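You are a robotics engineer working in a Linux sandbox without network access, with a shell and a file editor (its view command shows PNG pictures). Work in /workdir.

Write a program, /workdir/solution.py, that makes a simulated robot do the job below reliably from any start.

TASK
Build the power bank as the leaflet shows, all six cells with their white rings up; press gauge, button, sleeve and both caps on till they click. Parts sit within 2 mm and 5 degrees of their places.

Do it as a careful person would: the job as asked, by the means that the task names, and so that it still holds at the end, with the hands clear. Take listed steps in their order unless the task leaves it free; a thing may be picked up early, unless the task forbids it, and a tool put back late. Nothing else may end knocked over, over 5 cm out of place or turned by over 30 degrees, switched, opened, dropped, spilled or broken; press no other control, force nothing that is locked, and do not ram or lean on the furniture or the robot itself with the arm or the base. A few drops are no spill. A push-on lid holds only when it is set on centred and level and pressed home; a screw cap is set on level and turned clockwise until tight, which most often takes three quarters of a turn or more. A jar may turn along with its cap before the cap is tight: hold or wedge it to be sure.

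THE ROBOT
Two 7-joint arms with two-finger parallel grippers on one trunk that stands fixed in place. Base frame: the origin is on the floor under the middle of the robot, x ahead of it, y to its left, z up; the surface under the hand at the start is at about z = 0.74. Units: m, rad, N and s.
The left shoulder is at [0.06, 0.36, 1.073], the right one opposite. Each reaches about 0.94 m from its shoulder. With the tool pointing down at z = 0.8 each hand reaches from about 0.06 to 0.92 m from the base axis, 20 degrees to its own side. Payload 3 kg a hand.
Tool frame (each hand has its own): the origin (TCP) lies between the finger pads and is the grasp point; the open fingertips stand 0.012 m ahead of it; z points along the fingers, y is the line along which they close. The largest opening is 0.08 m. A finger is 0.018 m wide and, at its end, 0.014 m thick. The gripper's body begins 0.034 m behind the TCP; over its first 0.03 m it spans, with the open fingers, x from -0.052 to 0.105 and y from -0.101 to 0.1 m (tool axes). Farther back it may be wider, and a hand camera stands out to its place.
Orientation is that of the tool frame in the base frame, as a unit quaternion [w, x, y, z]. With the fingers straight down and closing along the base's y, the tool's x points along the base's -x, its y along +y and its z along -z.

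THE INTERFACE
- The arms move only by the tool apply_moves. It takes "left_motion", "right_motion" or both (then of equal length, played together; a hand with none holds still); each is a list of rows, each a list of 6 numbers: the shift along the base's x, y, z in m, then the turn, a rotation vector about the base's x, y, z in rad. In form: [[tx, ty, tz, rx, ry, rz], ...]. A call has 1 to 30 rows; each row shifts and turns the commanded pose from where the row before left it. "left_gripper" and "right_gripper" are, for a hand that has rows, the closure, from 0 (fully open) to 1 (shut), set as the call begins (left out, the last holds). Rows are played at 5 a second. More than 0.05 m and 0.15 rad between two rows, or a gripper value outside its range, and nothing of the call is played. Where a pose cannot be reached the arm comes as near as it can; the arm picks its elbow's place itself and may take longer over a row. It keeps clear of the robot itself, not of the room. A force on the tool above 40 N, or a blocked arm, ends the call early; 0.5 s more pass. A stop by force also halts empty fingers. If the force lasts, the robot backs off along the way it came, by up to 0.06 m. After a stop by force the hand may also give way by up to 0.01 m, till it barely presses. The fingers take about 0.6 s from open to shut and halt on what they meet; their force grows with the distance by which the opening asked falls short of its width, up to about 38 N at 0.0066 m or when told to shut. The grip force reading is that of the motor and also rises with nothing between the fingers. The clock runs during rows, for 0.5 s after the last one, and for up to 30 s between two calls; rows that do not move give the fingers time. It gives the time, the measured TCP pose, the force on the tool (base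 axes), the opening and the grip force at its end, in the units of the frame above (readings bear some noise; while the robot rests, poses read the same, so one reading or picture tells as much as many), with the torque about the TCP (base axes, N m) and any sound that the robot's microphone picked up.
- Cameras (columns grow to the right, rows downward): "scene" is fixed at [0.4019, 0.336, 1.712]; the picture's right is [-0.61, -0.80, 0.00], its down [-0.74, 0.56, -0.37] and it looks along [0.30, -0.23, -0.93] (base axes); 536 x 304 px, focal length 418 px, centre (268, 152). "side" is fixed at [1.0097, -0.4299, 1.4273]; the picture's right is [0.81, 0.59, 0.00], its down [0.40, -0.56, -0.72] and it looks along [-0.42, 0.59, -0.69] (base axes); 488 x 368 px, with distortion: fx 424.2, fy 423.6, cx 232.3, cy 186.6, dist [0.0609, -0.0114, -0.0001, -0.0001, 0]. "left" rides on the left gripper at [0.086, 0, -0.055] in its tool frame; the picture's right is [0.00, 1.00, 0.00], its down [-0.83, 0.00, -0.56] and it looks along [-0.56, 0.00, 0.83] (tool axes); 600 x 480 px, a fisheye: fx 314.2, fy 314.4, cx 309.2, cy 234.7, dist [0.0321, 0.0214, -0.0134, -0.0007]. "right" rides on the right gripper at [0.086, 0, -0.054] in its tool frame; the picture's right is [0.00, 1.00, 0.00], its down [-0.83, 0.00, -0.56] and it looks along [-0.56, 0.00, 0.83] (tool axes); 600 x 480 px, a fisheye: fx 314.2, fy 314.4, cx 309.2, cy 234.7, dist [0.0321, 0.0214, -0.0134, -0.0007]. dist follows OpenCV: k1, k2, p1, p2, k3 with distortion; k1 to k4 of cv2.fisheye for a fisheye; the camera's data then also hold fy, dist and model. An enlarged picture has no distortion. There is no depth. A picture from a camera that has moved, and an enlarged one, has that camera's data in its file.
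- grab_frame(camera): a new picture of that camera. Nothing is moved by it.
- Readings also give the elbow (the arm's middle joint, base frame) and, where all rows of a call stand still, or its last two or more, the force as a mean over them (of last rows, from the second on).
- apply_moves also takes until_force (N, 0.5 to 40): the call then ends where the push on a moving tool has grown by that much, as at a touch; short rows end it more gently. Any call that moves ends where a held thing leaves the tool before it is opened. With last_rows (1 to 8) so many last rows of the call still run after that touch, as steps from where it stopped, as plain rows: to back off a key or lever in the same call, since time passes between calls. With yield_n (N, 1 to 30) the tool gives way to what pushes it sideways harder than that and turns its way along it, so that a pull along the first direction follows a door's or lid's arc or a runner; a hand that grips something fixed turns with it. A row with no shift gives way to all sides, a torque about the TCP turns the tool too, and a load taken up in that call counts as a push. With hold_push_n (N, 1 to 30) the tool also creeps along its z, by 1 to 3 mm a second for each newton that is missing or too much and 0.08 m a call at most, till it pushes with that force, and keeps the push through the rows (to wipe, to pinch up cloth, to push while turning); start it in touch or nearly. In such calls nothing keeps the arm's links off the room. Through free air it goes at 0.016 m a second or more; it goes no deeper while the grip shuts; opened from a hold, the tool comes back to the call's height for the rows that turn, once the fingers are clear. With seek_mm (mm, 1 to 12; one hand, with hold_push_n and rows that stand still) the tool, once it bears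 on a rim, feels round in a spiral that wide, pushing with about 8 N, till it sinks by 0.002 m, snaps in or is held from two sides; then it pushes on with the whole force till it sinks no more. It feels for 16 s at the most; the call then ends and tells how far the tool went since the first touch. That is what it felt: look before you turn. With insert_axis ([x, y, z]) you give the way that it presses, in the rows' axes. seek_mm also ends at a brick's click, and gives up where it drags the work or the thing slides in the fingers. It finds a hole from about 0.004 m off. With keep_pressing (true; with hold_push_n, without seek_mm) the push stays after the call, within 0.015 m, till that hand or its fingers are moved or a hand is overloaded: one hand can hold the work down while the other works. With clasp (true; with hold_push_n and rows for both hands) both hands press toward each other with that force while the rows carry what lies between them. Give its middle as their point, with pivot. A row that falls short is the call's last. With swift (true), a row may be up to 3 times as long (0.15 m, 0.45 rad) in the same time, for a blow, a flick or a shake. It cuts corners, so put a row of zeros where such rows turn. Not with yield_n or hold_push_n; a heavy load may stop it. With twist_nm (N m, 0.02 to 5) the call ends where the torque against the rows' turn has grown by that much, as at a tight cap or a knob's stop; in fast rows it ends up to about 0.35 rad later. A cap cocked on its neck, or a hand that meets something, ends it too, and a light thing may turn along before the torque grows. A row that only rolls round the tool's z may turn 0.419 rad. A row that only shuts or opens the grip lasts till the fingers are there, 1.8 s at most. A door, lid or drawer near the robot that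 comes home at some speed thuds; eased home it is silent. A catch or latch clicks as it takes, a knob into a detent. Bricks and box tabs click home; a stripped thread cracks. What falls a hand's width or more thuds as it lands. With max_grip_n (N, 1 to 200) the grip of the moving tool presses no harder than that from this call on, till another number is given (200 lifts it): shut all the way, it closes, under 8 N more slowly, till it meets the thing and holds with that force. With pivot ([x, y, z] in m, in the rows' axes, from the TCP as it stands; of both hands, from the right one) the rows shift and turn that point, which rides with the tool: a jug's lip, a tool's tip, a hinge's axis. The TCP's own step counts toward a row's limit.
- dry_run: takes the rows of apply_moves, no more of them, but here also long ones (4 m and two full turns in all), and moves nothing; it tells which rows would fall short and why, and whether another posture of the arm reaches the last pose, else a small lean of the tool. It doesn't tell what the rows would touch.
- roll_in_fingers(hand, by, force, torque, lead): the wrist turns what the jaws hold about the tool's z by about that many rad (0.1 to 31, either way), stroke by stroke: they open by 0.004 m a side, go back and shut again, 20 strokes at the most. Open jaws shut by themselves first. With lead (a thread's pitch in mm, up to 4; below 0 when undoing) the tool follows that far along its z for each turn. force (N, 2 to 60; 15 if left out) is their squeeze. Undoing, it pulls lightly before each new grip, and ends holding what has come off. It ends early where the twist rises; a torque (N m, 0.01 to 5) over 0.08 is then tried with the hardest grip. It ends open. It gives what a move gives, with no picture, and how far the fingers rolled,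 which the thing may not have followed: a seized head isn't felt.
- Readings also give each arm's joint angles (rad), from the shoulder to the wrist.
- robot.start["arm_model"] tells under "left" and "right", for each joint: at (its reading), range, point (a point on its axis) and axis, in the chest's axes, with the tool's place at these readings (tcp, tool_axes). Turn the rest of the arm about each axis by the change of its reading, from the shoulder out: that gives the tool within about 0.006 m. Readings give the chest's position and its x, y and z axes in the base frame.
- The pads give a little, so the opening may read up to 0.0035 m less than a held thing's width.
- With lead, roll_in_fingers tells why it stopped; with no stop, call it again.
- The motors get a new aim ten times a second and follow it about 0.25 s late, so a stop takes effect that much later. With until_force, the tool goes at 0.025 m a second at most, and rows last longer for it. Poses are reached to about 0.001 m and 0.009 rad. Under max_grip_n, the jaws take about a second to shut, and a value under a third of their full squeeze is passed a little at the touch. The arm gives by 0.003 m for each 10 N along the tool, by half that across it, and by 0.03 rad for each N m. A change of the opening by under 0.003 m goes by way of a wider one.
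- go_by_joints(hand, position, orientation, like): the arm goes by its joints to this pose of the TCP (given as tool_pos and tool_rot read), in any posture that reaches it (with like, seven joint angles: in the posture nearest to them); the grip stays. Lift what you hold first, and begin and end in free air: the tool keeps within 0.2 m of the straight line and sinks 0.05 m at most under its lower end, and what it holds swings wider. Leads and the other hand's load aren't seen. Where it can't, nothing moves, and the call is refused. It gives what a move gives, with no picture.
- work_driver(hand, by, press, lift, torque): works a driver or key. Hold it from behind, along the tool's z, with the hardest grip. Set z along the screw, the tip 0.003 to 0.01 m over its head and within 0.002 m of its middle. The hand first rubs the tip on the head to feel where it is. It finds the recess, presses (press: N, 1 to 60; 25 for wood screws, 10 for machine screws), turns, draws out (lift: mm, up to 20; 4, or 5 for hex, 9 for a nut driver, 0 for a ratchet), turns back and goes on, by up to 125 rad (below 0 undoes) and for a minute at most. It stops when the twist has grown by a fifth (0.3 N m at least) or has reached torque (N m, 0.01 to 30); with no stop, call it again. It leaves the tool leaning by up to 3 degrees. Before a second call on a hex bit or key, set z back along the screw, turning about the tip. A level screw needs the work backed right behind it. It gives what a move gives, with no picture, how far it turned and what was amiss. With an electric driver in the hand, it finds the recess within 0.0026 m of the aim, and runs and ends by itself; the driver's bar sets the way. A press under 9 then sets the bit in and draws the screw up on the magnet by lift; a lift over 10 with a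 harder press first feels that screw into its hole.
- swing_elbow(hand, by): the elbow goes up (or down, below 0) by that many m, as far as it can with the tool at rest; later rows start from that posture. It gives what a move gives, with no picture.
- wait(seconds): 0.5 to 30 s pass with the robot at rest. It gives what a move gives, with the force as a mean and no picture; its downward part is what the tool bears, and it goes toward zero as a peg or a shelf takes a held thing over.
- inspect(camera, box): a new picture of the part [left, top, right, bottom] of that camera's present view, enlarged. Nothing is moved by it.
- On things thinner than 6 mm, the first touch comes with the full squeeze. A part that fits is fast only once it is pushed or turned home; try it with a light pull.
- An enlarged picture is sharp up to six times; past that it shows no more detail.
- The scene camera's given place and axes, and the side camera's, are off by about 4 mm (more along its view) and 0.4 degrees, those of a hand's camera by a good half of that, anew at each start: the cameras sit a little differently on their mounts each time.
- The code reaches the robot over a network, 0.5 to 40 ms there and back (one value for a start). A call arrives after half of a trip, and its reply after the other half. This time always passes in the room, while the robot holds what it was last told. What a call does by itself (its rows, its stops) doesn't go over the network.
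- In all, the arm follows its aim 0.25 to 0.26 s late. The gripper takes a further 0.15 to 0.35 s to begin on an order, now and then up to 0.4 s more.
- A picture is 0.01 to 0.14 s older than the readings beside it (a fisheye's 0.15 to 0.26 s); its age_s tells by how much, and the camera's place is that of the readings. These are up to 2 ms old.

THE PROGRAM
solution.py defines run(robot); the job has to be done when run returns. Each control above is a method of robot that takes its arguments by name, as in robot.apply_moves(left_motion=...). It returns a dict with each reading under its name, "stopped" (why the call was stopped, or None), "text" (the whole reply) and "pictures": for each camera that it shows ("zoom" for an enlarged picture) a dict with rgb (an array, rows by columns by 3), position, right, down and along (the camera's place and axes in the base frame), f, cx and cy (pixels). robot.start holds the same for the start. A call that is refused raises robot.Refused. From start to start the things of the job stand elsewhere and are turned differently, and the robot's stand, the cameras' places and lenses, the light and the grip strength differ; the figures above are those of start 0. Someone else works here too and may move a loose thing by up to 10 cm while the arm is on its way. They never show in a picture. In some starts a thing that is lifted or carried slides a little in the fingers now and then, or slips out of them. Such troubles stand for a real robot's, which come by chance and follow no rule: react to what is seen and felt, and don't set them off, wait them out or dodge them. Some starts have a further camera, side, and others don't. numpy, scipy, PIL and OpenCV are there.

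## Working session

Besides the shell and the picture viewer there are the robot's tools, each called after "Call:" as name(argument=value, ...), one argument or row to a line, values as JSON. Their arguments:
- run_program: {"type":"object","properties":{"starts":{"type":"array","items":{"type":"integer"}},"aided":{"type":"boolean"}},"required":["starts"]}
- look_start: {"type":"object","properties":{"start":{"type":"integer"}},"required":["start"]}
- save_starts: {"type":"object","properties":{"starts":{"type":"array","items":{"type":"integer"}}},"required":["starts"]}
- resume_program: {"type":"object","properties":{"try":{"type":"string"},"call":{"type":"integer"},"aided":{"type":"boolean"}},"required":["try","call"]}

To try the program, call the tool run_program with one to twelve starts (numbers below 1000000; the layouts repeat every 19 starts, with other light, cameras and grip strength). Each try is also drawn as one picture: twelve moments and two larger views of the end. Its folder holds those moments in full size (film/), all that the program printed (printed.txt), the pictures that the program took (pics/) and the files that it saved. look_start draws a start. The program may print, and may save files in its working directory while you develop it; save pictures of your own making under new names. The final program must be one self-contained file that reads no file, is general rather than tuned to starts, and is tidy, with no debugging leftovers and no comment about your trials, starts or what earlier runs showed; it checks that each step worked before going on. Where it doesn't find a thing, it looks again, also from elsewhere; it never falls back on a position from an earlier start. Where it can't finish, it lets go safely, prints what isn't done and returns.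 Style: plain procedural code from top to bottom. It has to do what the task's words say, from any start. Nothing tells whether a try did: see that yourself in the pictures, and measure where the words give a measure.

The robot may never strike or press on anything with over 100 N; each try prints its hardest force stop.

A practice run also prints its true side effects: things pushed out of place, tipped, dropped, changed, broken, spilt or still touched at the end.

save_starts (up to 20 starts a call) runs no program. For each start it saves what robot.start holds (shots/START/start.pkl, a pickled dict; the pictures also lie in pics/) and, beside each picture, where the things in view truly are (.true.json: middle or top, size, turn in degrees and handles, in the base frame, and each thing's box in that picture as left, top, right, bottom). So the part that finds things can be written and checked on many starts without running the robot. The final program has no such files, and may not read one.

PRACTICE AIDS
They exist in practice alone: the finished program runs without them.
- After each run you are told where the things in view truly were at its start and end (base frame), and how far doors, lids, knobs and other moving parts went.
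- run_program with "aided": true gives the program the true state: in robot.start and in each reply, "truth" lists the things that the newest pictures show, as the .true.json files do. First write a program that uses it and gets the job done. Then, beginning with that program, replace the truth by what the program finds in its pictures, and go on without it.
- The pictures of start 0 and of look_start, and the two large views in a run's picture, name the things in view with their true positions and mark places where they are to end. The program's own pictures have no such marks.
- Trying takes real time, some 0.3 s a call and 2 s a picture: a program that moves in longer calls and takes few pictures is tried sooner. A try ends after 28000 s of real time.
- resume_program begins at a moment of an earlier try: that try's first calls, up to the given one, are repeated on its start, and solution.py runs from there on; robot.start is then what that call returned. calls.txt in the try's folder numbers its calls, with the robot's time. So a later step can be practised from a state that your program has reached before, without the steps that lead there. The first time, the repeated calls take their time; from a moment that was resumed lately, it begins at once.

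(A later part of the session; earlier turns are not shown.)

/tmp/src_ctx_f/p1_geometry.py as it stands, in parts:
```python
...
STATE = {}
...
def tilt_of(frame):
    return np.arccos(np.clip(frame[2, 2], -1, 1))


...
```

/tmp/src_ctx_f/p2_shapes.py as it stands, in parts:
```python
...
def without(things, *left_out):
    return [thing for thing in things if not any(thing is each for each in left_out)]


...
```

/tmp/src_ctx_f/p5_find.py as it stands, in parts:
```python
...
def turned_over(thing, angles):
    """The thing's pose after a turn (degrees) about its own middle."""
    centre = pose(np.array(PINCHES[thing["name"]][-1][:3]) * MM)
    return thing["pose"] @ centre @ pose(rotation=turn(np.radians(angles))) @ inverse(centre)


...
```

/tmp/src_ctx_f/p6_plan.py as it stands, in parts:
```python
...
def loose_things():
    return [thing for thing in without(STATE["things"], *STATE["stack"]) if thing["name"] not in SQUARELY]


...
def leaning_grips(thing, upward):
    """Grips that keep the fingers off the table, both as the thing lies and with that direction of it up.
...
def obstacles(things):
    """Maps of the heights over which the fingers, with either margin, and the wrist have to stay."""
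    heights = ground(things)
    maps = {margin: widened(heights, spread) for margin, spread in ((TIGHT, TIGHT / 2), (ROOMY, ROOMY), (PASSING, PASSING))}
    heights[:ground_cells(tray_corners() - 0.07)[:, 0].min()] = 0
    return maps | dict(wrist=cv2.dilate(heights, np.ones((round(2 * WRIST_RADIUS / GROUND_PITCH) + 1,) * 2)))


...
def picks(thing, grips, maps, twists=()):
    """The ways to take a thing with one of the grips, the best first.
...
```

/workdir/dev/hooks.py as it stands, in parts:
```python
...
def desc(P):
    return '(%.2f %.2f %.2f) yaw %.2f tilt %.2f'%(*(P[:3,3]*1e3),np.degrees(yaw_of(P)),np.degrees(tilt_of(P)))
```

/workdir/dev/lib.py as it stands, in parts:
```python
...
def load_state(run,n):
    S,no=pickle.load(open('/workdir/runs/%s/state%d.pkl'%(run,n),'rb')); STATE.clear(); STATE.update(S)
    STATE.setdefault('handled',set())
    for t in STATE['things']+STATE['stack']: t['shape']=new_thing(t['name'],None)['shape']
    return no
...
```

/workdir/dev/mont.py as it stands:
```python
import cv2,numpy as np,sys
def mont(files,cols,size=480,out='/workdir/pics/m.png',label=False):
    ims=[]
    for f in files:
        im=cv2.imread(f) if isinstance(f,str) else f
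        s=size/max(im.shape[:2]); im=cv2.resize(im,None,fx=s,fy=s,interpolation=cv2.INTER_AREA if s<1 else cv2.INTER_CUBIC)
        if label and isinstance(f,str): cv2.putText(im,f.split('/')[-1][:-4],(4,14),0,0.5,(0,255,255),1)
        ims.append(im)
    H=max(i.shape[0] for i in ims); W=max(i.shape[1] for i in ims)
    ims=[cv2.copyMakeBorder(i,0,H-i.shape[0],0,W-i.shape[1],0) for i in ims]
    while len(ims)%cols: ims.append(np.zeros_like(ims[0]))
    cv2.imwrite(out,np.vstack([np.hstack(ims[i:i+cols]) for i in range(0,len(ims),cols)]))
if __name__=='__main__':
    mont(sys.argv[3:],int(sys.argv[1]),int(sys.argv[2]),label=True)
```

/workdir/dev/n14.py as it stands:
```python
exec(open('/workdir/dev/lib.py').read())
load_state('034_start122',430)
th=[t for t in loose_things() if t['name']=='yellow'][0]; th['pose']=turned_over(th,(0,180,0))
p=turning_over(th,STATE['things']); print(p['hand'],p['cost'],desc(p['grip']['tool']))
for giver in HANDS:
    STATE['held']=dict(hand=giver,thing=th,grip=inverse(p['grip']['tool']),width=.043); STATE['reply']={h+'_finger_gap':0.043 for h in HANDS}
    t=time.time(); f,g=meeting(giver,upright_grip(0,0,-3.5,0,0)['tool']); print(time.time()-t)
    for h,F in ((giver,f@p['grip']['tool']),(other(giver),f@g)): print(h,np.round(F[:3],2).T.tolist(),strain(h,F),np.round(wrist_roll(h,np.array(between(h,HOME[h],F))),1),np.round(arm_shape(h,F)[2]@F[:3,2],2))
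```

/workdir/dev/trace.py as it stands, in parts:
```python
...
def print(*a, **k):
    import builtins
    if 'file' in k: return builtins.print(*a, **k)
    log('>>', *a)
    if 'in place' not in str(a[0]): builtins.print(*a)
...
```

```bash
cd /workdir && cat src/p8*.py; cat src/p3*.py
```

```text
# ---------------------------------------------------------------- the job

def new_step(name, base, place, mouth, grips, turns=(0, 180), sunk=1.2, rest=0.0, clear=0.0, leeway=3.5, push=10.0,
             guides=None, clicks=False):
    """A step of the leaflet; lengths in mm.

    The part goes to that place of its base. Mouth, sunk, rest and clear are heights over this seat: where it begins to go
    in, where it is surely in (0 for a part that is dropped in), where the fingers stop pushing it, and where it is clear
    of the stack. It may slide in the fingers by the leeway, and they push it in with that force at the most. The guides
    are the parts by which its seat is found.
    """
    seats = np.array([pose(np.array(place) * MM, yawed(np.radians(yaw))) for yaw in turns])
    return {"name": name, "base": base, "seats": seats, "mouth": mouth * MM, "rest": rest * MM, "clear": max(clear, mouth) * MM,
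            "leeway": leeway * MM, "push": push, "grips": [upright_grip(*grip) for grip in grips], "guides": guides or [base],
            "sunk": sunk * MM, "clicks": clicks}


def edge_grips(width, length, *heights):
    return [(0, 0, tips, yaw, size, 0.5 * number + (yaw == 0))
            for number, tips in enumerate(heights) for yaw, size in ((90, width), (0, length))]


def leaflet_steps():
    """The cells go in in an order, and with the fingers turned and set off, so that these pass the cells already there."""
    cells = [(-10.5, 0, 180, 0), (10.5, 0, 0, 2), (-10.5, 21, 90, 2), (-10.5, -21, -90, 2), (10.5, 21, 45, 5), (10.5, -21, -45, 5)]
    green = new_step("green", "foot", (0, 0, 3), 7, edge_grips(44, 65, -2.0, 0.5), sunk=0)
    return [
        {"name": "foot", "next": green},
        green,
        new_step("grey", "foot", (0, 0, 4.9), 5.1, edge_grips(44, 65, 7)),
        *[new_step("cell", "grey", (x, y, 1.6), 10, [(offset, 0, 49, 0, 18.3)], turns=[outward], leeway=2.5)
          for x, y, outward, offset in cells],
        new_step("red", "grey", (0, 0, 58.6), 8, edge_grips(44, 65, 1.8, 5.8), guides=["cell", "grey"], leeway=5),
        new_step("yellow", "red", (0, 0, 9.6), 5.6, edge_grips(43, 64, -1.9, 0.4), sunk=3.2, rest=1.9),
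        new_step("blue", "red", (0, 0, 10.7), 4.5, [(0, 23, 5.5, 90, 15.4), (0, 23, 5.5, 0, 8, 1), (0, 0, 0.4, 90, 43, 2)],
                 guides=["red", "yellow"]),
        new_step("gauge", "blue", (0, 0, 1.6), 2, [(0, 0, 4.5, 90, 26), (0, 0, 5.8, 90, 26, 0.7)], sunk=-0.5, clicks=True),
        new_step("button", "blue", (*SWITCH_PLACE, 4.8), 2.7, [(0, 0, 3.2, 0, 10), (0, 0, 5.8, 0, 10, 0.7)],
                 turns=(90, 270), sunk=-0.5, clicks=True),
        new_step("sleeve", "foot", (0, 0, 4), 6, edge_grips(52.3, 73.3, 66), clear=87, leeway=8, clicks=True),
        new_step("top cap", "sleeve", (0, 0, 76), 10.5, edge_grips(52.2, 73.2, 4), sunk=3.5, rest=4.5, clicks=True),
        new_step("dust cap", "blue", (*PORT_PLACE, 7.4), 5.3, [(0, 0, 10.5, 90, 12), (0, 0, 10.5, 0, 4, 1)],
                 sunk=1.9, rest=0.5, push=7, guides=["blue", "top cap"], clicks=True),
    ]


def is_in_reach(plan):
    """Asks the arm whether it can follow a plan, and notes the pose that it can't take."""
    hand, goals = plan["hand"], []
    for frame in [grip_frame(plan)] + ([plan["goal"] @ plan["grip"]["tool"]] if "goal" in plan else []):
        goals += [shifted(frame, 0.07 * UP), frame, shifted(frame, 0.07 * UP)]
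        if not reaches(hand, goals):
            STATE["failures"].append((hand, frame, 5.0))
            return False
    return True


def do_step(step):
    """Moves things till the step's part is in its place."""
    checked_by = None
    for _ in range(24):
        targets = [thing for thing in loose_things() if thing["name"] == step["name"]]
        plan = targets and (near_seat(step, targets, 3 * MM) or next_transfer(step, targets) or near_seat(step, targets, 14 * MM))
        if not plan:
            unexamined = [thing for thing in targets if "views" not in thing]
            if not unexamined:
                STATE["unsure"] = True
                raise Trouble(f"there is no way to take the {step['name']}" if targets else f"the {step['name']} was not found")
            examine_anyhow(unexamined[0])
            continue
        hand, thing = plan["hand"], plan["thing"]
        if "grip" not in plan:
            del thing["views"]
            return secure(step, plan, STATE["snaps"] + min(open_joints(), 0))
        use(hand)
        if not is_in_reach(plan):
            continue
        if "seat" in plan and checked_by != hand:
            check_stack(hand, member(step["base"]), plan["goal"] @ plan["grip"]["tool"])
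            checked_by = hand
        STATE["trying"] = [(hand, grip_frame(plan), 0.7)]
        if not any(view["hand"] == hand for view in thing.get("views", [])):
            go_over(hand, thing, grip_frame(plan), opening_for(plan["grip"]["width"], plan["margin"]))
            examine(hand, thing)
            continue
        take(plan)
        if "seat" in plan:
            snaps = STATE["snaps"]
            insert(step, plan)
            return secure(step, plan, snaps)
        if "goal" not in plan:
            hand_over()
            free_hand()
            continue
        set_down(plan["goal"], plan["put_margin"])
        if thing["name"] == step["name"] == "foot" and tilt_of(thing["pose"]) < 0.1:
            go_over(hand, thing, tool(hand))
            examine(hand, thing)
            if not thing["flat"] or tilt_of(thing["pose"]) > 0.1:
                STATE["mistakes"].append(("place", plan["goal"][:3, 3]))
                raise Trouble("the foot doesn't lie flat")
            thing["step"] = step
            STATE["stack"].append(thing)
            return
    raise Trouble(f"the {step['name']} doesn't come nearer to its place")


def free_hand():
    """Sets down what is held on a free place: flat, or else with the tool leaning as it did when it took it."""
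    held = STATE["held"]
    hand, thing, maps = held["hand"], held["thing"], obstacles(things_at_rest())
    move(hand, [[shifted(tool(hand), 0.015 * UP)]], 5 * MM)
    maps[TIGHT] = np.where(maps[TIGHT] < TABLE_Z + 6 * MM, maps[TIGHT] - 5 * MM, maps[TIGHT])
    axis = np.argmax(np.abs(thing["pose"][2, :3]))
    for upward in (np.eye(3)[axis] * np.sign(thing["pose"][2, axis]), held["up"] @ held["grip"][:3, :3]):
        pick = {"hand": hand, "grip": {"tool": inverse(held["grip"]), "width": held["width"]}, "cost": 0.0}
        for plan in transfers([pick], *free_places(thing, upward, STATE["things"], []), maps):
            if reaches(hand, [plan["goal"] @ pick["grip"]["tool"]]):
                return set_down(plan["goal"], plan["put_margin"])
    raise Trouble(f"there is no free place for the {thing['name']}")


def clear_hands():
    """Leaves both hands empty and away from the table."""
    for attempt in range(4):
        try:
            if STATE["held"] and attempt < 3:
                free_hand()
            elif STATE["held"]:
                STATE["unsure"], hand = True, STATE["held"]["hand"]
                lower(hand, tool(hand)[2, 3] - TABLE_Z, 3, 4 * MM)
                let_go(hand, TIGHT)
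            for hand in (STATE["hand"], other(STATE["hand"])):
                go_home(hand)
            return
        except (Trouble, STATE["robot"].Refused) as trouble:
            print(f"While clearing the hands: {trouble}.")


def steps_left(steps):
    return without(steps, *[thing["step"] for thing in STATE["stack"]])


def build(steps):
    """Does the steps in their order, each again after a setback, till they are done or one has failed too often."""
    setbacks = {id(step): 0 for step in steps}
    while steps_left(steps) and max(setbacks.values()) < 7:
        step = steps_left(steps)[0]
        try:
            if STATE["unsure"] or setbacks[id(step)] > 1:
                survey()
                step = steps_left(steps)[0]
            do_step(step)
            print(f"The {step['name']} is in place.")
        except (Trouble, STATE["robot"].Refused) as trouble:
            print(f"Trouble with the {step['name']}: {trouble}.")
            setbacks[id(step)] += 1
            STATE["failures"] += STATE.pop("trying", [])
            clear_hands()


def run(robot):
    begin(robot)
    for hand in HANDS:
        calibrate(hand)
    steps = leaflet_steps()
    build(steps)
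    clear_hands()
    left = ", ".join(step["name"] for step in steps_left(steps))
    print(f"Not done: {left}." if left else "The power bank is built.")
# ---------------------------------------------------------------- the arms

SHOULDER = {"left": np.array([0.06, 0.36, 1.073]), "right": np.array([0.06, -0.36, 1.073])}
SIDE = {"left": 1.0, "right": -1.0}
HOME = {hand: pose([0.40, SIDE[hand] * 0.45, 1.02], DOWN) for hand in HANDS}
UPPER_ARM, FOREARM, WRIST_OFFSET, WRIST_RADIUS = 0.3266, 0.3928, 0.088, 0.06
EASY_POSTURE = [0.0, -0.57, -0.2, 2.75, -0.15, 0.95, -0.15]
STILL = [0.0] * 6


def other(hand):
    return "right" if hand == "left" else "left"


def reading(hand, name):
    return np.array(STATE["reply"][f"{hand}_{name}"])


def tool(hand):
    w, x, y, z = reading(hand, "tool_rot")
    return pose(reading(hand, "tool_pos"), Rotation.from_quat([x, y, z, w]).as_matrix())


def arm_shape(hand, frames):
    """For tool poses: the place of the flange, that of the wrist, and the direction of the forearm."""
    along = frames[..., :3, 2]
    wrist = flange = frames[..., :3, 3] - 0.207 * along
    for _ in range(5):
        span = wrist - SHOULDER[hand]
        distance, out = norm(span), unit(span)
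        cosine = (FOREARM ** 2 + distance ** 2 - UPPER_ARM ** 2) / (2 * FOREARM * distance)
        dip = (np.arccos(np.clip(cosine, -1, 1)) + 0.2116)[..., None]
        forearm = out * np.cos(dip) - unit(UP - out * out[..., 2:]) * np.sin(dip)
        wrist = flange - WRIST_OFFSET * unit(forearm - along * np.sum(forearm * along, -1, keepdims=True))
    return flange, wrist, forearm


def wrist_roll(hand, frames):
    """For tool poses: how far the last joint is turned from the middle of its range."""
    flange, wrist, _ = arm_shape(hand, frames)
    along, ahead, across = frames[..., :3, 2], -frames[..., :3, 0], flange - wrist
    return wrapped(0.785 - SIDE[hand] * np.arctan2(np.sum(np.cross(across, ahead) * along, -1), np.sum(across * ahead, -1)))


def strain(hand, frames):
    """How hard tool poses are for an arm: under 1 where it is at ease, infinite where they are out of its reach."""
    (_, wrist, forearm), roll = arm_shape(hand, frames), wrist_roll(hand, frames)
    distance, bend = norm(wrist - SHOULDER[hand]), np.sum(forearm * frames[..., :3, 2], -1)
    effort = 1.5 * (np.abs(roll) > 2.62) + (bend > 0.97) + 1.5 * (distance > 0.71) + 15 * np.maximum(distance - 0.66, 0)
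    return np.where((distance < 0.719) & (distance > 0.3), effort, np.inf)


def wrist_points(hand, frames):
    """For tool poses: where the middles of the wrist and of the forearm's end may be, whichever way the wrist bends."""
    flange, wrist, forearm = arm_shape(hand, frames)
    along, out = frames[..., :3, 2], unit((flange - SHOULDER[hand]) * [1, 1, 0])
    across = out - (along - UP) * np.sum(out * along, -1, keepdims=True) / (1 - along[..., 2:])
    return np.stack([flange, wrist, wrist - 0.1 * forearm, flange - WRIST_OFFSET * across], -2)


def tool_angles(hand, frame):
    """The tool's lean from straight down, and its yaw counted the way the last joint has to turn."""
    lean = swing(-UP, frame[:3, 2])
    level = turn(-lean) @ frame[:3, :3] @ DOWN
    out = frame[:3, 3] - SHOULDER[hand]
    yaw, easiest = np.arctan2(level[1, 0], level[0, 0]), np.arctan2(out[1], out[0]) - SIDE[hand] * 0.785
    by_lean = wrapped(yaw - easiest - SIDE[hand] * wrist_roll(hand, frame))
    easiest += by_lean * (abs(by_lean) < 1.4)
    return lean, easiest + wrapped(yaw - easiest)


def between(hand, start, goal, stride=0.04, twist=0.14):
    """Tool poses that lead from one pose to another, the last one included."""
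    (lean0, yaw0), (lean1, yaw1) = tool_angles(hand, start), tool_angles(hand, goal)
    shift, spin = goal[:3, 3] - start[:3, 3], yaw1 - yaw0
    if abs(wrapped(spin)) < 0.3:
        spin = wrapped(spin)
    count = int(np.ceil(max(norm(shift) / stride, (abs(spin) + norm(lean1 - lean0)) / twist, 1)))
    return [pose(start[:3, 3] + part * shift, turn(lean0 + part * (lean1 - lean0)) @ yawed(yaw0 + part * spin) @ DOWN)
            for part in np.arange(1, count + 1) / count]


def rows_through(start, frames):
    rows = []
    for frame in frames:
        rows.append(np.r_[frame[:3, 3] - start[:3, 3], rotvec(frame[:3, :3] @ start[:3, :3].T)])
        start = frame
    return rows


def note(reply):
    """Keeps the readings of a reply, and counts how often joints have snapped together and popped apart."""
    sounds = " ".join(line for line in reply["text"].splitlines() if "heard" in line)
    STATE["snaps"] += sounds.count("snap")
    STATE["pops"] += sounds.count("pop")
    STATE["popped"] |= "pop" in sounds
    if "left_tool_pos" in reply:
        STATE["reply"] = reply
    return reply


def reaches(hand, goals):
    """Whether the arm can go through these poses from where it is."""
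    frames = [STATE["aim"][hand]]
    for goal in goals:
        frames += between(hand, frames[-1], goal, 0.2, 0.7)
    rows = [row.tolist() for row in rows_through(frames[0], frames[1:])][:30]
    return "fall short" not in STATE["robot"].dry_run(**{f"{hand}_motion": rows})["text"]


def send(hand, rows, opening=None, **options):
    """Plays rows, and keeps track of the pose that the arm was last told to take and of what it holds."""
    if opening is not None:
        options[f"{hand}_gripper"] = float(np.clip(1 - opening / 0.08, 0, 1))
    options[f"{hand}_motion"] = [[float(value) for value in row] for row in rows]
    reply = note(STATE["robot"].apply_moves(**options))
    now, aims = tool(hand), [STATE["aim"][hand]]
    for row in np.repeat(np.array(rows) / 10, 10, 0):
        aims.append(pose(aims[-1][:3, 3] + row[:3], turn(row[3:]) @ aims[-1][:3, :3]))
    aim = min(aims[::-1], key=lambda each: norm(each[:3, 3] - now[:3, 3])) if reply["stopped"] else aims[-1]
    shift, twist = now[:3, 3] - aim[:3, 3], rotvec(now[:3, :3] @ aim[:3, :3].T)
    weight = 1.0 if norm(shift) > 2.5 * MM or norm(twist) > 0.03 else 0.25
    if not reply["stopped"] and norm(reading(hand, "contact_force")) > 6:
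        weight = 0.0
    STATE["aim"][hand] = pose(aim[:3, 3] + weight * shift, turn(weight * twist) @ aim[:3, :3])
    held = STATE["held"]
    if held and held["hand"] == hand:
        held["thing"]["pose"] = now @ held["grip"]
        if reading(hand, "finger_gap") < max(held["width"] - 6 * MM, held["width"] / 4):
            STATE.update(held=None, unsure=True)
            raise Trouble(f"the {held['thing']['name']} is not between the fingers")
    return reply["stopped"]


def play(hand, rows, opening=None, **options):
    """Plays any number of rows, up to a stop, and tells what stopped them."""
    for first in range(0, len(rows), 30):
        stopped = send(hand, rows[first:first + 30], opening if first == 0 else None, **options)
        if stopped:
            return stopped
    return None


def is_at(hand, goal, distance=3 * MM, angle=0.03):
    miss = inverse(goal) @ tool(hand)
    return norm(miss[:3, 3]) < distance and norm(rotvec(miss[:3, :3])) < angle


def move(hand, legs, stride=0.04, opening=None, **options):
    """Goes through the legs, each a list of poses, with a pause after each, and checks that the tool got to the end."""
    for _ in range(3):
        rows, frames = [], [STATE["aim"][hand]]
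        for leg in legs:
            frames = frames[-1:]
            for goal in leg:
                frames += between(hand, frames[-1], goal, stride)
            rows += rows_through(frames[0], frames[1:]) + [STILL]
        stopped = play(hand, rows + [STILL], opening, **options)
        if stopped:
            STATE["unsure"] = True
            raise Trouble(f"the {hand} arm was stopped: {stopped}")
        if is_at(hand, frames[-1]):
            return
        if not is_at(hand, frames[-1], 0.03, 0.2):
            break
        legs, opening = [frames[-1:]], None
    raise Trouble(f"the {hand} arm fell short")


def settle(hand, goal, across, height):
    """Brings the tool within these distances of a pose close by, in small steps."""
    for _ in range(14):
        now = tool(hand)
        shift, twist = goal[:3, 3] - now[:3, 3], rotvec(goal[:3, :3] @ now[:3, :3].T)
        if np.abs(shift[:2]).max() < across and abs(shift[2]) < height and abs(twist[2]) < across / 0.04:
            break
        send(hand, [0.6 * np.r_[shift, twist], STILL])


def lower(hand, depth, force, stride=0.8 * MM):
    """Goes down by that much at the most, till the push has grown by that force; tells whether it has."""
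    count = int(np.ceil(max(depth, 0.1 * MM) / stride))
    return bool(play(hand, [[0, 0, -max(depth, 0) / count, 0, 0, 0]] * count + [STILL] * 2, until_force=force))


def bear_down(hand, limit, floor=0.0):
    """Pushes down in small steps, giving way sideways, till a snap, that force or that height of the tool."""
    snaps = STATE["snaps"]
    for _ in range(30):
        force = reading(hand, "contact_force")
        if STATE["snaps"] > snaps or force[2] > limit or tool(hand)[2, 3] < floor:
            return
        send(hand, [[*(0.1 * MM * force[:2]), -0.6 * MM, 0, 0, 0], STILL])


def winding(hand):
    """How far the arm has wound itself round about its upper arm or its forearm."""
    return np.abs(reading(hand, "joint angles")[[0, 2, 4]]).max()


def unwind(hand):
    """Brings an arm to its waiting place in an easy posture."""
    note(STATE["robot"].go_by_joints(hand=hand, position=HOME[hand][:3, 3].tolist(), orientation=[0, 0, 1, 0],
                                     like=EASY_POSTURE))
    STATE["aim"][hand] = tool(hand)


# ---------------------------------------------------------------- the cameras

def camera_frame(picture):
    axes = np.array([picture["right"], picture["down"], picture["along"]]).T
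    return pose(picture["position"], Rotation.from_matrix(axes).as_matrix())


def lens_pixels(hand, frame, points):
    """Where points lie in the whole picture of a hand camera with the tool at that pose."""
    lens = STATE["lens"][hand]
    local = into(frame @ STATE["mount"][hand], points)
    radius = np.maximum(norm(local[:, :2]), 1e-9)
    angle = np.arctan2(radius, local[:, 2])
    if lens.get("model") == "fisheye":
        spread = angle * (1 + sum(k * angle ** (2 * i + 2) for i, k in enumerate(lens["dist"])))
    else:
        spread = np.tan(np.minimum(angle, 1.4))
    return [lens["cx"], lens["cy"]] + lens["f"] * local[:, :2] * (spread / radius)[:, None]


def shoot(hand, points):
    """An enlarged picture of the region of these points."""
    pixels = lens_pixels(hand, tool(hand), points)
    size = STATE["lens"][hand]["rgb"].shape[1::-1]
    low, high = pixels.min(0), pixels.max(0)
    grow = np.maximum(100 - (high - low), 0) / 2
    low, high = np.maximum(low - grow, 0), np.minimum(high + grow, size)
    if (high - low).min() < 30:
        raise Trouble(f"the {hand} camera doesn't see the place")
    box = [int(value) for value in np.r_[low, high]]
    picture = note(STATE["robot"].inspect(camera=hand, box=box))["pictures"]["zoom"]
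    return {"rgb": picture["rgb"], "f": picture["f"], "centre": np.array([picture["cx"], picture["cy"]]),
            "hand": hand, "gap": float(reading(hand, "finger_gap")),
            "tool": camera_frame(picture) @ inverse(STATE["given_mount"][hand])}


def look(hand, things, margin=6 * MM):
    return shoot(hand, np.vstack([corners(thing) + margin * unit(corners(thing) - middle(thing)) for thing in things]))


def begin(robot):
    STATE.clear()
    STATE.update(robot=robot, reply=robot.start, aim={}, lens={}, mount={}, given_mount={}, white={}, snaps=0, pops=0,
                 popped=False, surveys=0, things=[], stack=[], held=None, hand="left", unsure=True, mistakes=[], failures=[],
                 strays=set(), handled=set())
    for hand in HANDS:
        picture = robot.start["pictures"].get(hand) or robot.grab_frame(camera=hand)["pictures"][hand]
        STATE["aim"][hand] = tool(hand)
        STATE["lens"][hand] = picture
        STATE["mount"][hand] = STATE["given_mount"][hand] = inverse(tool(hand)) @ camera_frame(picture)
```

```bash
cd /workdir && sed -i "s/034_start122',430/034_start122',399/" dev/n14.py && ls runs/034_start122/*.pkl | head -30; python3 dev/n14.py
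```

```text
runs/034_start122/state117.pkl
runs/034_start122/state177.pkl
runs/034_start122/state209.pkl
runs/034_start122/state241.pkl
runs/034_start122/state272.pkl
runs/034_start122/state303.pkl
runs/034_start122/state335.pkl
runs/034_start122/state366.pkl
runs/034_start122/state399.pkl
runs/034_start122/state430.pkl
runs/034_start122/state464.pkl
runs/034_start122/state47.pkl
runs/034_start122/state504.pkl
runs/034_start122/state574.pkl
runs/034_start122/state620.pkl
runs/034_start122/state668.pkl
runs/034_start122/state716.pkl
runs/034_start122/state74.pkl
runs/034_start122/state763.pkl
runs/034_start122/state815.pklTraceback (most recent call last):
  File "/workdir/dev/n14.py", line 4, in <module>
    p=turning_over(th,STATE['things']); print(p['hand'],p['cost'],desc(p['grip']['tool']))
                                              ~^^^^^^^^
TypeError: 'NoneType' object is not subscriptable
```

```bash
cd /workdir && cat src/p6*.py
```

```text
# ---------------------------------------------------------------- planning how to take a thing and where to put it

def sides(width, length, height):
    return [(0, y, height, 90, width) for y in (0, -18, 18)] + [(0, 0, height, 0, length)]


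# Where each part can be pinched: the point, the yaw of the fingers (0: closing along its y; None: along its z), and its width.
# The last pinch of each is at its middle.
PINCHES = {
    "foot": sides(48, 69, 7), "green": sides(44, 65, 1), "grey": sides(44, 65, 6), "red": sides(44, 65, 5),
    "yellow": sides(43, 64, 1), "top cap": sides(52.2, 73.2, 6), "sleeve": sides(52.3, 73.3, 72) + [(0, 0, 40, 90, 52.3)],
    "cell": [(0, 0, height, 0, 18.3) for height in (10, 32, 55)] + [(0, 0, 32.4, None, 64.8)],
    "blue": [(0, 23, 8, 90, 15.4), (0, 23, 8, 0, 8), (0, 0, 1, 90, 43)],
    "gauge": [(0, 0, 5, 90, 26), (0, 0, 5, 0, 12)],
    "button": [(0, 0, 5, 0, 10)],
    "dust cap": [(0, 0, 13, 90, 12), (0, 0, 13, 0, 4), (0, 0, 8, 90, 19), (0, 0, 8, 0, 12)],
}
# The tilts (degrees) at which a part can be let go: from those up to 45 it falls upright, at the others it lies.
RELEASES = {"cell": (0, 90), "sleeve": (0, 15, 90), "gauge": (0, 15, 30, 90, 118), "button": (0, 15, 28, 90, 118),
            "dust cap": (0, 7, 62, 90, 117)}
HALF_TURN = pose(rotation=yawed(np.pi))
PAD_POINTS = grid(np.arange(-8.25, 9, 1.5), [0], np.arange(-3.75, 12, 1.5)) * MM
TIGHT, ROOMY, PASSING = 3 * MM, 6 * MM, 13 * MM


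def is_round(thing):
    return KINDS[thing["name"]][1] == 0


def has_thin_edges(thing, width):
    return thing["name"] in ("green", "yellow", "blue") and width > 0.04


def loose_things():
    return [thing for thing in without(STATE["things"], *STATE["stack"]) if thing["name"] not in SQUARELY]


def upright_grip(x, y, tips, yaw, width, cost=0.0):
    """A grip from above: the tool's pose in the part's frame, with the fingertips at that height."""
    frame = pose(np.array([x, y, tips + 12]) * MM, yawed(np.radians(yaw)) @ DOWN)
    return {"tool": frame, "centre": frame[:3, 3], "width": width * MM, "cost": cost}


@lru_cache(maxsize=None)
def pinches_of(name):
    """All grips at a part's pinches, leaning or not, that get enough of it between the pads, grouped by their direction."""
    shape, groups = SHAPES[name], []
    points = some(shape["cloud"], 400)
    offsets = grid(np.arange(-8, 9, 2), [0], np.arange(-14, -3, 0.75)) * MM
    for *centre, yaw, width in PINCHES[name]:
        for lean in np.arange(48) * np.pi / 24:
            rotation = turn(np.radians([90, 0, 0] if yaw is None else [0, 0, yaw])) @ turn([0, lean, 0]) @ DOWN
            places = np.array(centre) * MM + offsets @ rotation.T
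            pads = places[:, None] + (PAD_POINTS + [0, (width / 2 - 0.6) * MM, 0]) @ rotation.T
            area = 2.25 * np.sum(stuff(shape, pads) > 0, 1)
            local, boxes = (points - places[:, None]) @ rotation, gripper_boxes((width + 2) * MM)
            fine, fine_deeper = [(area > 8) & (box_distance(boxes, local - [0, 0, deeper]).min(1) > 0.4 * MM)
                                 for deeper in (0, 0.9 * MM)]
            costs = 1.4 - np.sqrt(np.minimum(area / 150, 1)) + 20 * np.abs(offsets[:, 0]) + 0.4 * ~fine_deeper \
                + (width > 62) + norm(np.array(centre[:2])) / 60
            groups.append((np.array(centre) * MM, width * MM, rotation, places[fine], offsets[fine, 0], costs[fine]))
    return groups


def leaning_grips(thing, upward):
    """Grips that keep the fingers off the table, both as the thing lies and with that direction of it up.

    For each direction these are the best grip, the best that clears a tray's edge, and those set off to either side.
    A thin board can also be pinched with just the corners of the fingers.
    """
    ups, grips = np.array([thing["pose"][2, :3], upward]), []
    floors = (thing["shape"]["cloud"] @ ups.T).min(0)
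    for centre, width, rotation, places, offsets, costs in pinches_of(thing["name"]):
        if (ups @ rotation[:, 2]).max() < -0.17 and len(places):
            tips = grid([-9, 9], np.array([-1, 1]) * (width / MM / 2 + 17), [12]) * MM @ rotation.T
            clearance = ((places[:, None] + tips) @ ups.T - floors).min(1)
            costs = costs - np.minimum(clearance.min(1) / (6 * MM), 0.4)
            choices = [(clearance.min(1) > 0.45 * MM) & (clearance[:, 0] > rise) & side
                       for rise in (0, 5.6 * MM) for side in (True, offsets < -3 * MM, offsets > 3 * MM)]
            grips += [{"tool": pose(places[best], rotation), "centre": centre, "width": width, "cost": costs[best]}
                      for best in {np.argmin(costs + 9 * ~choice) for choice in choices if choice.any()}]
            if not choices[0].any() and has_thin_edges(thing, width) and ups[0] @ ups[1] > 0.995:
                corner = rotation @ [-9 * np.sign(ups[0] @ rotation[:, 0]), 0, 12] * MM
                place = centre - corner + ups[0] * (floors[0] + 0.5 * MM - centre @ ups[0])
                grips.append({"tool": pose(place, rotation), "centre": centre, "width": width, "cost": 4.0})
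    return grips


def opening_for(width, margin):
    return min(0.08, width + 2 * margin)


@lru_cache(maxsize=200)
def gripper_points(width, margin):
    """Points on the gripper, open for that width, and on the way that its fingers close; each with the room it needs."""
    boxes, points = gripper_boxes(opening_for(width, margin)), []
    boxes[:3, 0, 1] = width / 2
    for number, (low, high) in enumerate(boxes):
        box = grid(*[np.linspace(a, b, int((b - a) / (5 * MM if number < 2 else 14 * MM)) + 2) for a, b in zip(low, high)])
        box = box[((box == low) | (box == high)).any(1)]
        room = np.full((len(box), 1), 0.35 * MM if number == 0 else 1.2 * margin)
        points += [np.c_[box, room], np.c_[box * [1, -1, 1], room]]
    return np.vstack(points)


def headroom(heights, frames, points):
    """For each tool pose, how far the points stay over the heights, beyond the room that they need."""
    if len(frames) > 400:
        return np.r_[headroom(heights, frames[:400], points), headroom(heights, frames[400:], points)]
    placed = frames[:, :3].astype(np.float32) @ np.r_[points[:, :3].T, np.ones((1, len(points)))].astype(np.float32)
    return (placed[:, 2] - points[:, 3] - heights_at(heights, placed.swapaxes(1, 2))).min(1)


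def wrist_room(hand, frames, maps):
    points = wrist_points(hand, frames)
    return (points[..., 2] - WRIST_RADIUS - heights_at(maps["wrist"], points)).min(1)


def tray_corners():
    return np.vstack([corners(thing) for thing in STATE["things"] if "tray" in thing["name"]])


def obstacles(things):
    """Maps of the heights over which the fingers, with either margin, and the wrist have to stay."""
    heights = ground(things)
    maps = {margin: widened(heights, spread) for margin, spread in ((TIGHT, TIGHT / 2), (ROOMY, ROOMY), (PASSING, PASSING))}
    heights[:ground_cells(tray_corners() - 0.07)[:, 0].min()] = 0
    return maps | dict(wrist=cv2.dilate(heights, np.ones((round(2 * WRIST_RADIUS / GROUND_PITCH) + 1,) * 2)))


def pose_costs(hand, frames, width, maps):
    """How awkward each tool pose is, infinite where it is out of reach or the gripper would hit something.

    Also gives the margin by which the fingers may open there.
    """
    costs = np.maximum(strain(hand, frames), strain(hand, frames + pose([0, 0, 0.07]) - np.eye(4)))
    fine, margins = np.isfinite(costs) & (wrist_room(hand, frames, maps) > 0), np.zeros(len(frames))
    sight = np.c_[np.linspace([25, 0, -3], [86, 0, -70], 8) * MM, np.zeros(8)]
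    for margin, extra in ((TIGHT, sight[:0]), (ROOMY, sight)):
        for points in (gripper_points(width, margin)[::23], np.vstack([gripper_points(width, margin), extra])):
            fine[fine] = headroom(maps[margin], frames[fine], points) > 0
        margins[fine] = margin
    outward = unit((frames[:, :3, 3] - SHOULDER[hand]) * [1, 1, 0])
    costs += 3 * (1 + frames[:, 2, 2]) + (margins < ROOMY) + 0.1 * np.sum(frames[:, :3, 0] * outward, 1)
    for failed_hand, failed, weight in STATE["failures"]:
        alike = (norm(frames[:, :3, 3] - failed[:3, 3]) < 0.02) & (np.sum(frames[:, :3, :3] * failed[:3, :3], (1, 2)) > 2.8)
        costs += weight * alike * (hand == failed_hand)
    return np.where((margins > 0) & (costs < 14), costs, np.inf), margins


def stands(thing):
    return abs(thing["pose"][2, 2]) > 0.95


def goes_between(thing, frame, width):
    """Whether the fingers, open for that width at that pose in the thing's frame, stay clear of it."""
    return box_distance(gripper_boxes(opening_for(width, ROOMY)), into(frame, thing["shape"]["outline"][::2])).min() > MM


def picks(thing, grips, maps, twists=()):
    """The ways to take a thing with one of the grips, the best first.

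    The fingers may come down turned about a round thing's axis, or askew by one of the twists, which closing them undoes.
    """
    angles = [0] if not is_round(thing) else np.arange(24) * np.pi / 12 if stands(thing) else [0, -0.18, 0.18]
    twists, found = [] if is_round(thing) and stands(thing) else twists, []
    turns = np.array([pose(rotation=turn(each)) for each in [*np.outer(angles, UP), *np.outer(twists, thing["pose"][2, :3])]])
    for width in {grip["width"] for grip in grips}:
        group = [dict(grip, tool=grip["tool"] @ flip) for grip in grips if grip["width"] == width for flip in (np.eye(4), HALF_TURN)]
        spins = np.array([pose(grip["centre"]) @ turns @ pose(-grip["centre"]) for grip in group])
        frames = spins @ np.array([grip["tool"] for grip in group])[:, None]
        for hand in HANDS:
            costs, margins = np.reshape(pose_costs(hand, thing["pose"] @ frames.reshape(-1, 4, 4), width, maps), (2, len(group), -1))
            for row, column in np.argwhere(np.isfinite(costs) & (np.arange(len(turns)) >= len(angles))):
                clear = margins[row, column] == ROOMY and goes_between(thing, frames[row, column], width)
                costs[row, column] += 1 + 1.7 * abs(twists[column - len(angles)]) if clear else np.inf
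            found += [{"thing": thing, "hand": hand, "grip": grip, "spin": spins[row, best], "margin": margins[row, best],
                       "cost": costs[row, best] + grip["cost"] + 0.2 * (hand != STATE["hand"])}
                      for row, (grip, best) in enumerate(zip(group, costs.argmin(1))) if np.isfinite(costs[row, best])]
    return sorted(found, key=lambda pick: pick["cost"])


def transfers(ways, goals, goal_costs, maps):
    """The ways to take a thing, each completed by those of the goals that it can be brought to, the best first."""
    plans = []
    for pick in ways:
        if len(plans) < 150 and len(goals):
            costs, margins = pose_costs(pick["hand"], goals @ pick["grip"]["tool"], pick["grip"]["width"], maps)
            costs += goal_costs + pick["cost"]
            plans += [dict(pick, goal=goals[best], put_margin=margins[best], cost=costs[best])
                      for best in np.argsort(costs)[:10] if np.isfinite(costs[best])]
    return sorted(plans, key=lambda plan: plan["cost"])


def member(name):
    return next(thing for thing in STATE["stack"] if thing["name"] == name)


def seats_on(base, step):
    """The poses in which a step's part may sit on its base."""
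    goals = base["pose"] @ step["seats"]
    return goals[goals[:, :3, 1] @ member("blue")["pose"][:3, 1] > 0] if step["name"] == "top cap" else goals


def near_seat(step, targets, distance):
    """A plan without a grip for a target that was seen to lie within that distance of its seat, or None."""
    for thing in [each for each in targets if "views" in each and "seats" in step and not is_round(each)]:
        base = member(step["base"])
        for goal in seats_on(base, step):
            if norm(corners(thing) - corners(dict(thing, pose=goal))).max() < distance:
                return {"thing": thing, "hand": STATE["hand"], "seat": inverse(base["pose"]) @ goal}
    return None


def insertions(step, thing, things, base=None):
    """The ways to take a thing from where it lies straight to its seat."""
    if tilt_of(thing["pose"]) > 0.35 or "seats" not in step:
        return []
    base, others = base or member(step["base"]), without(things, thing)
    ways = picks(thing, step["grips"], obstacles(others))
    plans = transfers(ways, seats_on(base, step), 0, obstacles(without(others, *STATE["stack"])))
    return [dict(plan, seat=inverse(base["pose"]) @ plan["goal"]) for plan in plans]


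def distances_from(mask):
    return cv2.distanceTransform((~mask).astype(np.uint8), cv2.DIST_L2, 5) * GROUND_PITCH


def free_places(thing, upward, things, keep_from):
    """Poses, with that direction of the thing up, on free and flat places that both arms reach well; and their costs."""
    heights, lying = ground(without(things, thing)), resting(thing["name"], turn(swing(upward, UP)), 0)
    outline, highs = np.vstack([cloud(lying)[::3], corners(lying)]) * [1, 1, 0], widened(heights, 4.5 * MM)
    hull = cv2.convexHull(ground_cells(tray_corners())[:, ::-1].astype(np.int32))
    area = cv2.fillConvexPoly(np.zeros(GROUND_SIZE, np.uint8), hull, 1)
    free = distances_from((widened(heights, GROUND_PITCH) > heights + MM) | (heights > TABLE_Z + 6 * MM) | (area == 0))
    places = (grid(*map(np.arange, GROUND_SIZE)).reshape(*GROUND_SIZE, 2) + 0.5) * GROUND_PITCH + GROUND_LOW
    reach = np.maximum(*[norm(places - SHOULDER[hand][:2]) for hand in HANDS])
    costs = 12 * np.maximum(reach - 0.72, 0) + 15 * np.maximum(norm(outline).max() + 0.03 - free, 0) \
        + 10 * np.maximum(0.125 - distances_from(heights > TABLE_Z + 0.035), 0) \
        + 20 * is_round(thing) * np.maximum(tray_corners()[:, 0].min() + 0.1 - places[..., 0], 0)
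    for point, distance in keep_from + [(place, 0.05) for name, place in STATE["mistakes"] if name == "place"]:
        costs += 60 * np.maximum(distance - norm(places - point[:2]), 0)
    costs[free < np.ptp(outline[:, :2], axis=0).min() / 2] = np.inf
    goals, goal_costs = [], []
    for number in range(24):
        cell = np.unravel_index(costs.argmin(), GROUND_SIZE)
        for yaw in (np.arange(12) + number % 2 / 2) * np.pi / 6 if np.isfinite(costs[cell]) and len(goals) < 100 else []:
            frame = pose([*places[cell], heights[cell]], yawed(yaw))
            if heights_at(highs, out_of(frame, outline)).max() < heights_at(heights, out_of(frame, outline)).min() + MM:
                goals.append(frame @ lying["pose"])
                goal_costs.append(costs[cell])
        costs[norm(places - places[cell]) < 0.03 + len(goals) * 0.4 * MM] = np.inf
    return np.array(goals), np.array(goal_costs)


def releases(thing):
    return RELEASES.get(thing["name"], (0, 15, 30, 45))[:None if tilt_of(thing["pose"]) > 0.15 else 1]


def stagings(thing, things, tilt, keep_from):
    """The ways to set a thing down on a free place with that tilt (degrees), the best first."""
    up, plans, maps = thing["pose"][2, :3], [], obstacles(without(things, thing))
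    for way in [unit(up * [1, 1, 0])] if up[2] > -0.94 or not tilt else np.vstack([np.eye(3)[:2], -np.eye(3)[:2]]):
        upward = np.sin(np.radians(tilt)) * way + np.cos(np.radians(tilt)) * UP
        ways = picks(thing, leaning_grips(thing, upward), maps, (-0.3, 0.3) if stands(thing) else ())
        plans += transfers(ways, *free_places(thing, upward, things, keep_from), maps) if ways else []
    return sorted(plans, key=lambda plan: plan["cost"])


def settled(thing, frame):
    """The thing as it comes to rest when it is let go in that pose."""
    thing = dict(thing, pose=frame)
    if tilt_of(frame) > 0.8:
        return thing
    return dict(thing, pose=pose([*middle(thing)[:2], cloud(thing)[:, 2].min()], yawed(yaw_of(frame))))


def distinct(plans, weight):
    """The first of these plans for each goal; a turn counts with that weight against a shift."""
    kept = []
    for plan in plans:
        if all(norm(((plan["goal"] - each["goal"]) * [weight, weight, weight, 1]).ravel()) > 0.03 for each in kept):
            kept.append(plan)
    return kept


def step_nearer(step, thing, things, tilts):
    """A transfer to a free place after which the thing can go to its seat, or at least lies nearer to upright."""
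    others, now = without(things, thing), np.degrees(tilt_of(thing["pose"]))
    keep_from = room_for_later_parts(things) if "next" in step else []
    for tilt in tilts:
        plans = distinct(stagings(thing, things, tilt, keep_from), 0.1)[:12]
        for plan in plans:
            later = settled(thing, plan["goal"])
            if tilt > 45:
                leads_on = tilt < now - 20 or step_nearer(step, later, others, [each for each in tilts if each < tilt - 20])
            elif "next" in step:
                leads_on = plan["cost"] < plans[0]["cost"] + 1.5 and any(
                    insertions(step["next"], each, others, later) for each in others if each["name"] == step["next"]["name"])
            else:
                leads_on = insertions(step, later, others)
            if leads_on:
                return plan
        if plans and tilt <= 45 and "next" in step:
            return plans[0]
    return None


def turning_over(thing, things):
    """The best way to take a flat part that lies upside down squarely from behind, for the other hand to take over."""
    if thing["name"] not in FLAT or tilt_of(thing["pose"]) < 1.8:
        return None
    grips = [grip for grip in leaning_grips(thing, thing["pose"][2, :3])
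             if grip["tool"][2, 2] > 0.85 and grip["centre"][1] == 0 and grip["cost"] < 4]
    return next(iter(picks(thing, grips, obstacles(without(things, thing)), (-0.3, 0.3) if stands(thing) else ())), None)


def points_over(upper, lower):
    points = cloud(upper)
    over = (stuff(lower["shape"], into(lower["pose"], points[:, None] - np.arange(1, 60)[:, None] * 0.8 * MM * UP)) > 0).any(1)
    return np.sum(over & (points[:, 2] > heights_at(ground([lower]), points) - MM))


def is_covered(thing, things):
    """Whether another loose thing lies on or over this one."""
    return any(points_over(each, thing) > max(12, points_over(thing, each))
               for each in without(things, thing, *STATE["stack"]) if each["name"] not in SQUARELY
               and norm(middle(each) - middle(thing)) < each["shape"]["radius"] + thing["shape"]["radius"])


def room_for_later_parts(things):
    """Places, each with a distance, from which the power bank has to keep for the hand to get at the later parts."""
    places = [(middle(thing), 0.09) for thing in things if thing["name"] not in (*SQUARELY, "foot", "green", "grey", "cell")]
    return places + [(out_of(thing["pose"], np.array([0, y, 0])), distance) for thing in things if thing["name"] == "yellow"
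                     for y, distance in ((-0.075, 0.095), (-0.04, 0.1), (0, 0.115), (0.04, 0.1), (0.075, 0.095))]


def plan_among(step, targets, things):
    """The best next transfer of one of the targets, if these were all the things: to its seat, or else nearer to that."""
    targets = [thing for thing in targets if not is_covered(thing, things)]
    seatings = [plan for thing in targets for plan in insertions(step, thing, things)[:1]]
    for thing in sorted(targets, key=lambda each: -tilt_of(each["pose"])):
        tilts = releases(thing) if not seatings else [0] if tilt_of(thing["pose"]) > 0.35 else []
        plan = turning_over(thing, things) or step_nearer(step, thing, things, tilts)
        if plan:
            return plan
    return min(seatings, key=lambda plan: plan["cost"] - 0.5 * ("views" in plan["thing"]), default=None)


def clearing(step, targets):
    """A transfer of a thing that is in the way of the targets or of their seat, to where it no longer is; or None."""
    things, places = STATE["things"], np.array([middle(thing) for thing in targets + STATE["stack"][:1]])
    in_the_way = sorted(without(loose_things(), targets[0]),
                        key=lambda thing: norm(places - middle(thing)).min() - 2 * cloud(thing)[:, 2].max())[:6]
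    if not plan_among(step, targets, without(things, *in_the_way)):
        return None
    for thing in in_the_way[::-1]:
        if len(in_the_way) > 1 and plan_among(step, targets, without(things, *without(in_the_way, thing))):
            in_the_way = without(in_the_way, thing)
    for thing in [each for each in in_the_way if not is_covered(each, things)]:
        keep_from = [(place, 0.11 + thing["shape"]["radius"]) for place in places]
        for tilt in releases(thing):
            for plan in distinct(stagings(thing, things, tilt, keep_from), 0.01)[:4]:
                if plan_among(step, targets, without(things, *in_the_way) + [settled(thing, plan["goal"])]):
                    return plan
    return None


def snatching(targets):
    """A transfer of a target, just as it lies and with the fingers as far askew as need be, to where there is room."""
    things, plans = STATE["things"], []
    for thing in [each for each in targets if not is_covered(each, things)]:
        up, maps = thing["pose"][2, :3], obstacles(without(things, thing))
        ways = picks(thing, leaning_grips(thing, up), maps, np.outer([1, -1], [0.2, 0.4, 0.6, 0.8, 1.0]).ravel())
        keep_from = [(middle(thing), 0.06)] + [(middle(foot), 0.14) for foot in STATE["stack"][:1]]
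        plans += transfers(ways, *free_places(thing, up, things, keep_from), maps)[:1]
    return min(plans, key=lambda plan: plan["cost"], default=None)


def next_transfer(step, targets):
    """The next transfer for a step: of one of the targets, or else of a thing that is in the way; or None.

    As a last resort, the targets are taken to lie a little higher than they seem to, or are just moved elsewhere.
    """
    for thing in loose_things():
        if is_round(thing) and not stands(thing):
            thing["pose"] = thing["pose"] @ pose(rotation=yawed(np.arctan2(thing["pose"][2, 1], thing["pose"][2, 0])))
        if thing["name"] == "sleeve" and thing["pose"][2, 2] < -0.5:
            thing["pose"] = turned_over(thing, (180, 0, 0))
    plan = plan_among(step, targets, STATE["things"]) or clearing(step, targets)
    if plan or not all("views" in thing for thing in targets):
        return plan
    plan = snatching(targets)
    for thing in [] if plan else targets:
        thing["pose"] = shifted(thing["pose"], 1.5 * MM * UP)
    return plan or plan_among(step, targets, STATE["things"]) or snatching(targets)
```

```bash
cd /workdir && cat > dev/n15.py <<'E'
exec(open('/workdir/dev/lib.py').read())
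load_state('034_start122',int(sys.argv[1]))
th=[t for t in loose_things() if t['name']=='yellow'][0]; print(desc(th['pose'])); th['pose']=turned_over(th,(0,180,0)); print(desc(th['pose']), tilt_of(th['pose']))
G=leaning_grips(th, th['pose'][2,:3]); print(len(G))
G=[grip for grip in G if grip["tool"][2, 2] > 0.85 and grip["centre"][1] == 0]
for g in G: print(desc(g['tool']), g['cost'], g['width'])
P=picks(th,G,obstacles(without(STATE['things'],th)),(-.3,.3)); print(len(P))
E
python3 dev/n15.py 399; python3 dev/n15.py 47; grep -n "def turned_over" -A8 src/p5*.py
```

```text
(622.65 40.68 755.71) yaw 92.11 tilt 0.58
(622.64 40.66 757.71) yaw 4.84 tilt 179.42 3.1314733000232398
82
(-0.00 -1.79 -13.91) yaw 90.00 tilt 30.00 4.0 0.043000000000000003
(-0.00 -3.72 -13.54) yaw 90.00 tilt 22.50 4.0 0.043000000000000003
(-0.00 -5.59 -12.93) yaw 90.00 tilt 15.00 4.0 0.043000000000000003
(-0.00 -7.36 -12.09) yaw 90.00 tilt 7.50 4.0 0.043000000000000003
(-0.00 -9.00 -11.01) yaw 90.00 tilt 0.00 4.0 0.043000000000000003
(-0.00 7.36 -12.09) yaw 90.00 tilt 7.50 4.0 0.043000000000000003
(-0.00 5.59 -12.93) yaw 90.00 tilt 15.00 4.0 0.043000000000000003
(-0.00 3.72 -13.54) yaw 90.00 tilt 22.50 4.0 0.043000000000000003
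(-0.00 1.79 -13.91) yaw 90.00 tilt 30.00 4.0 0.043000000000000003
(-1.79 -0.00 -13.91) yaw 0.00 tilt 30.00 4.0 0.064
(-3.72 -0.00 -13.54) yaw 0.00 tilt 22.50 4.0 0.064
(-5.59 -0.00 -12.93) yaw 0.00 tilt 15.00 4.0 0.064
(-7.36 -0.00 -12.09) yaw 0.00 tilt 7.50 4.0 0.064
(-9.00 -0.00 -11.01) yaw -0.00 tilt 0.00 4.0 0.064
(7.36 -0.00 -12.09) yaw 0.00 tilt 7.50 4.0 0.064
(5.59 -0.00 -12.93) yaw 0.00 tilt 15.00 4.0 0.064
(3.72 -0.00 -13.54) yaw 0.00 tilt 22.50 4.0 0.064
(1.79 -0.00 -13.91) yaw 0.00 tilt 30.00 4.0 0.064
70
(622.65 40.68 755.71) yaw 92.11 tilt 0.58
(622.64 40.66 757.71) yaw 4.84 tilt 179.42 3.1314733000232398
82
(-0.00 -1.79 -13.91) yaw 90.00 tilt 30.00 4.0 0.043000000000000003
(-0.00 -3.72 -13.54) yaw 90.00 tilt 22.50 4.0 0.043000000000000003
(-0.00 -5.59 -12.93) yaw 90.00 tilt 15.00 4.0 0.043000000000000003
(-0.00 -7.36 -12.09) yaw 90.00 tilt 7.50 4.0 0.043000000000000003
(-0.00 -9.00 -11.01) yaw 90.00 tilt 0.00 4.0 0.043000000000000003
(-0.00 7.36 -12.09) yaw 90.00 tilt 7.50 4.0 0.043000000000000003
(-0.00 5.59 -12.93) yaw 90.00 tilt 15.00 4.0 0.043000000000000003
(-0.00 3.72 -13.54) yaw 90.00 tilt 22.50 4.0 0.043000000000000003
(-0.00 1.79 -13.91) yaw 90.00 tilt 30.00 4.0 0.043000000000000003
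(-1.79 -0.00 -13.91) yaw 0.00 tilt 30.00 4.0 0.064
(-3.72 -0.00 -13.54) yaw 0.00 tilt 22.50 4.0 0.064
(-5.59 -0.00 -12.93) yaw 0.00 tilt 15.00 4.0 0.064
(-7.36 -0.00 -12.09) yaw 0.00 tilt 7.50 4.0 0.064
(-9.00 -0.00 -11.01) yaw -0.00 tilt 0.00 4.0 0.064
(7.36 -0.00 -12.09) yaw 0.00 tilt 7.50 4.0 0.064
(5.59 -0.00 -12.93) yaw 0.00 tilt 15.00 4.0 0.064
(3.72 -0.00 -13.54) yaw 0.00 tilt 22.50 4.0 0.064
(1.79 -0.00 -13.91) yaw 0.00 tilt 30.00 4.0 0.064
72
243:def turned_over(thing, angles):
244-    """The thing's pose after a turn (degrees) about its own middle."""
245-    centre = pose(np.array(PINCHES[thing["name"]][-1][:3]) * MM)
246-    return thing["pose"] @ centre @ pose(rotation=turn(np.radians(angles))) @ inverse(centre)
247-
248-
249-def choose_pose(thing, frames, views, radii, things):
250-    """Of the thing's pose and these others, takes the one whose edges the views confirm best."""
251-    twins = [dict(thing, pose=frame) for frame in [thing["pose"], *frames]]
```

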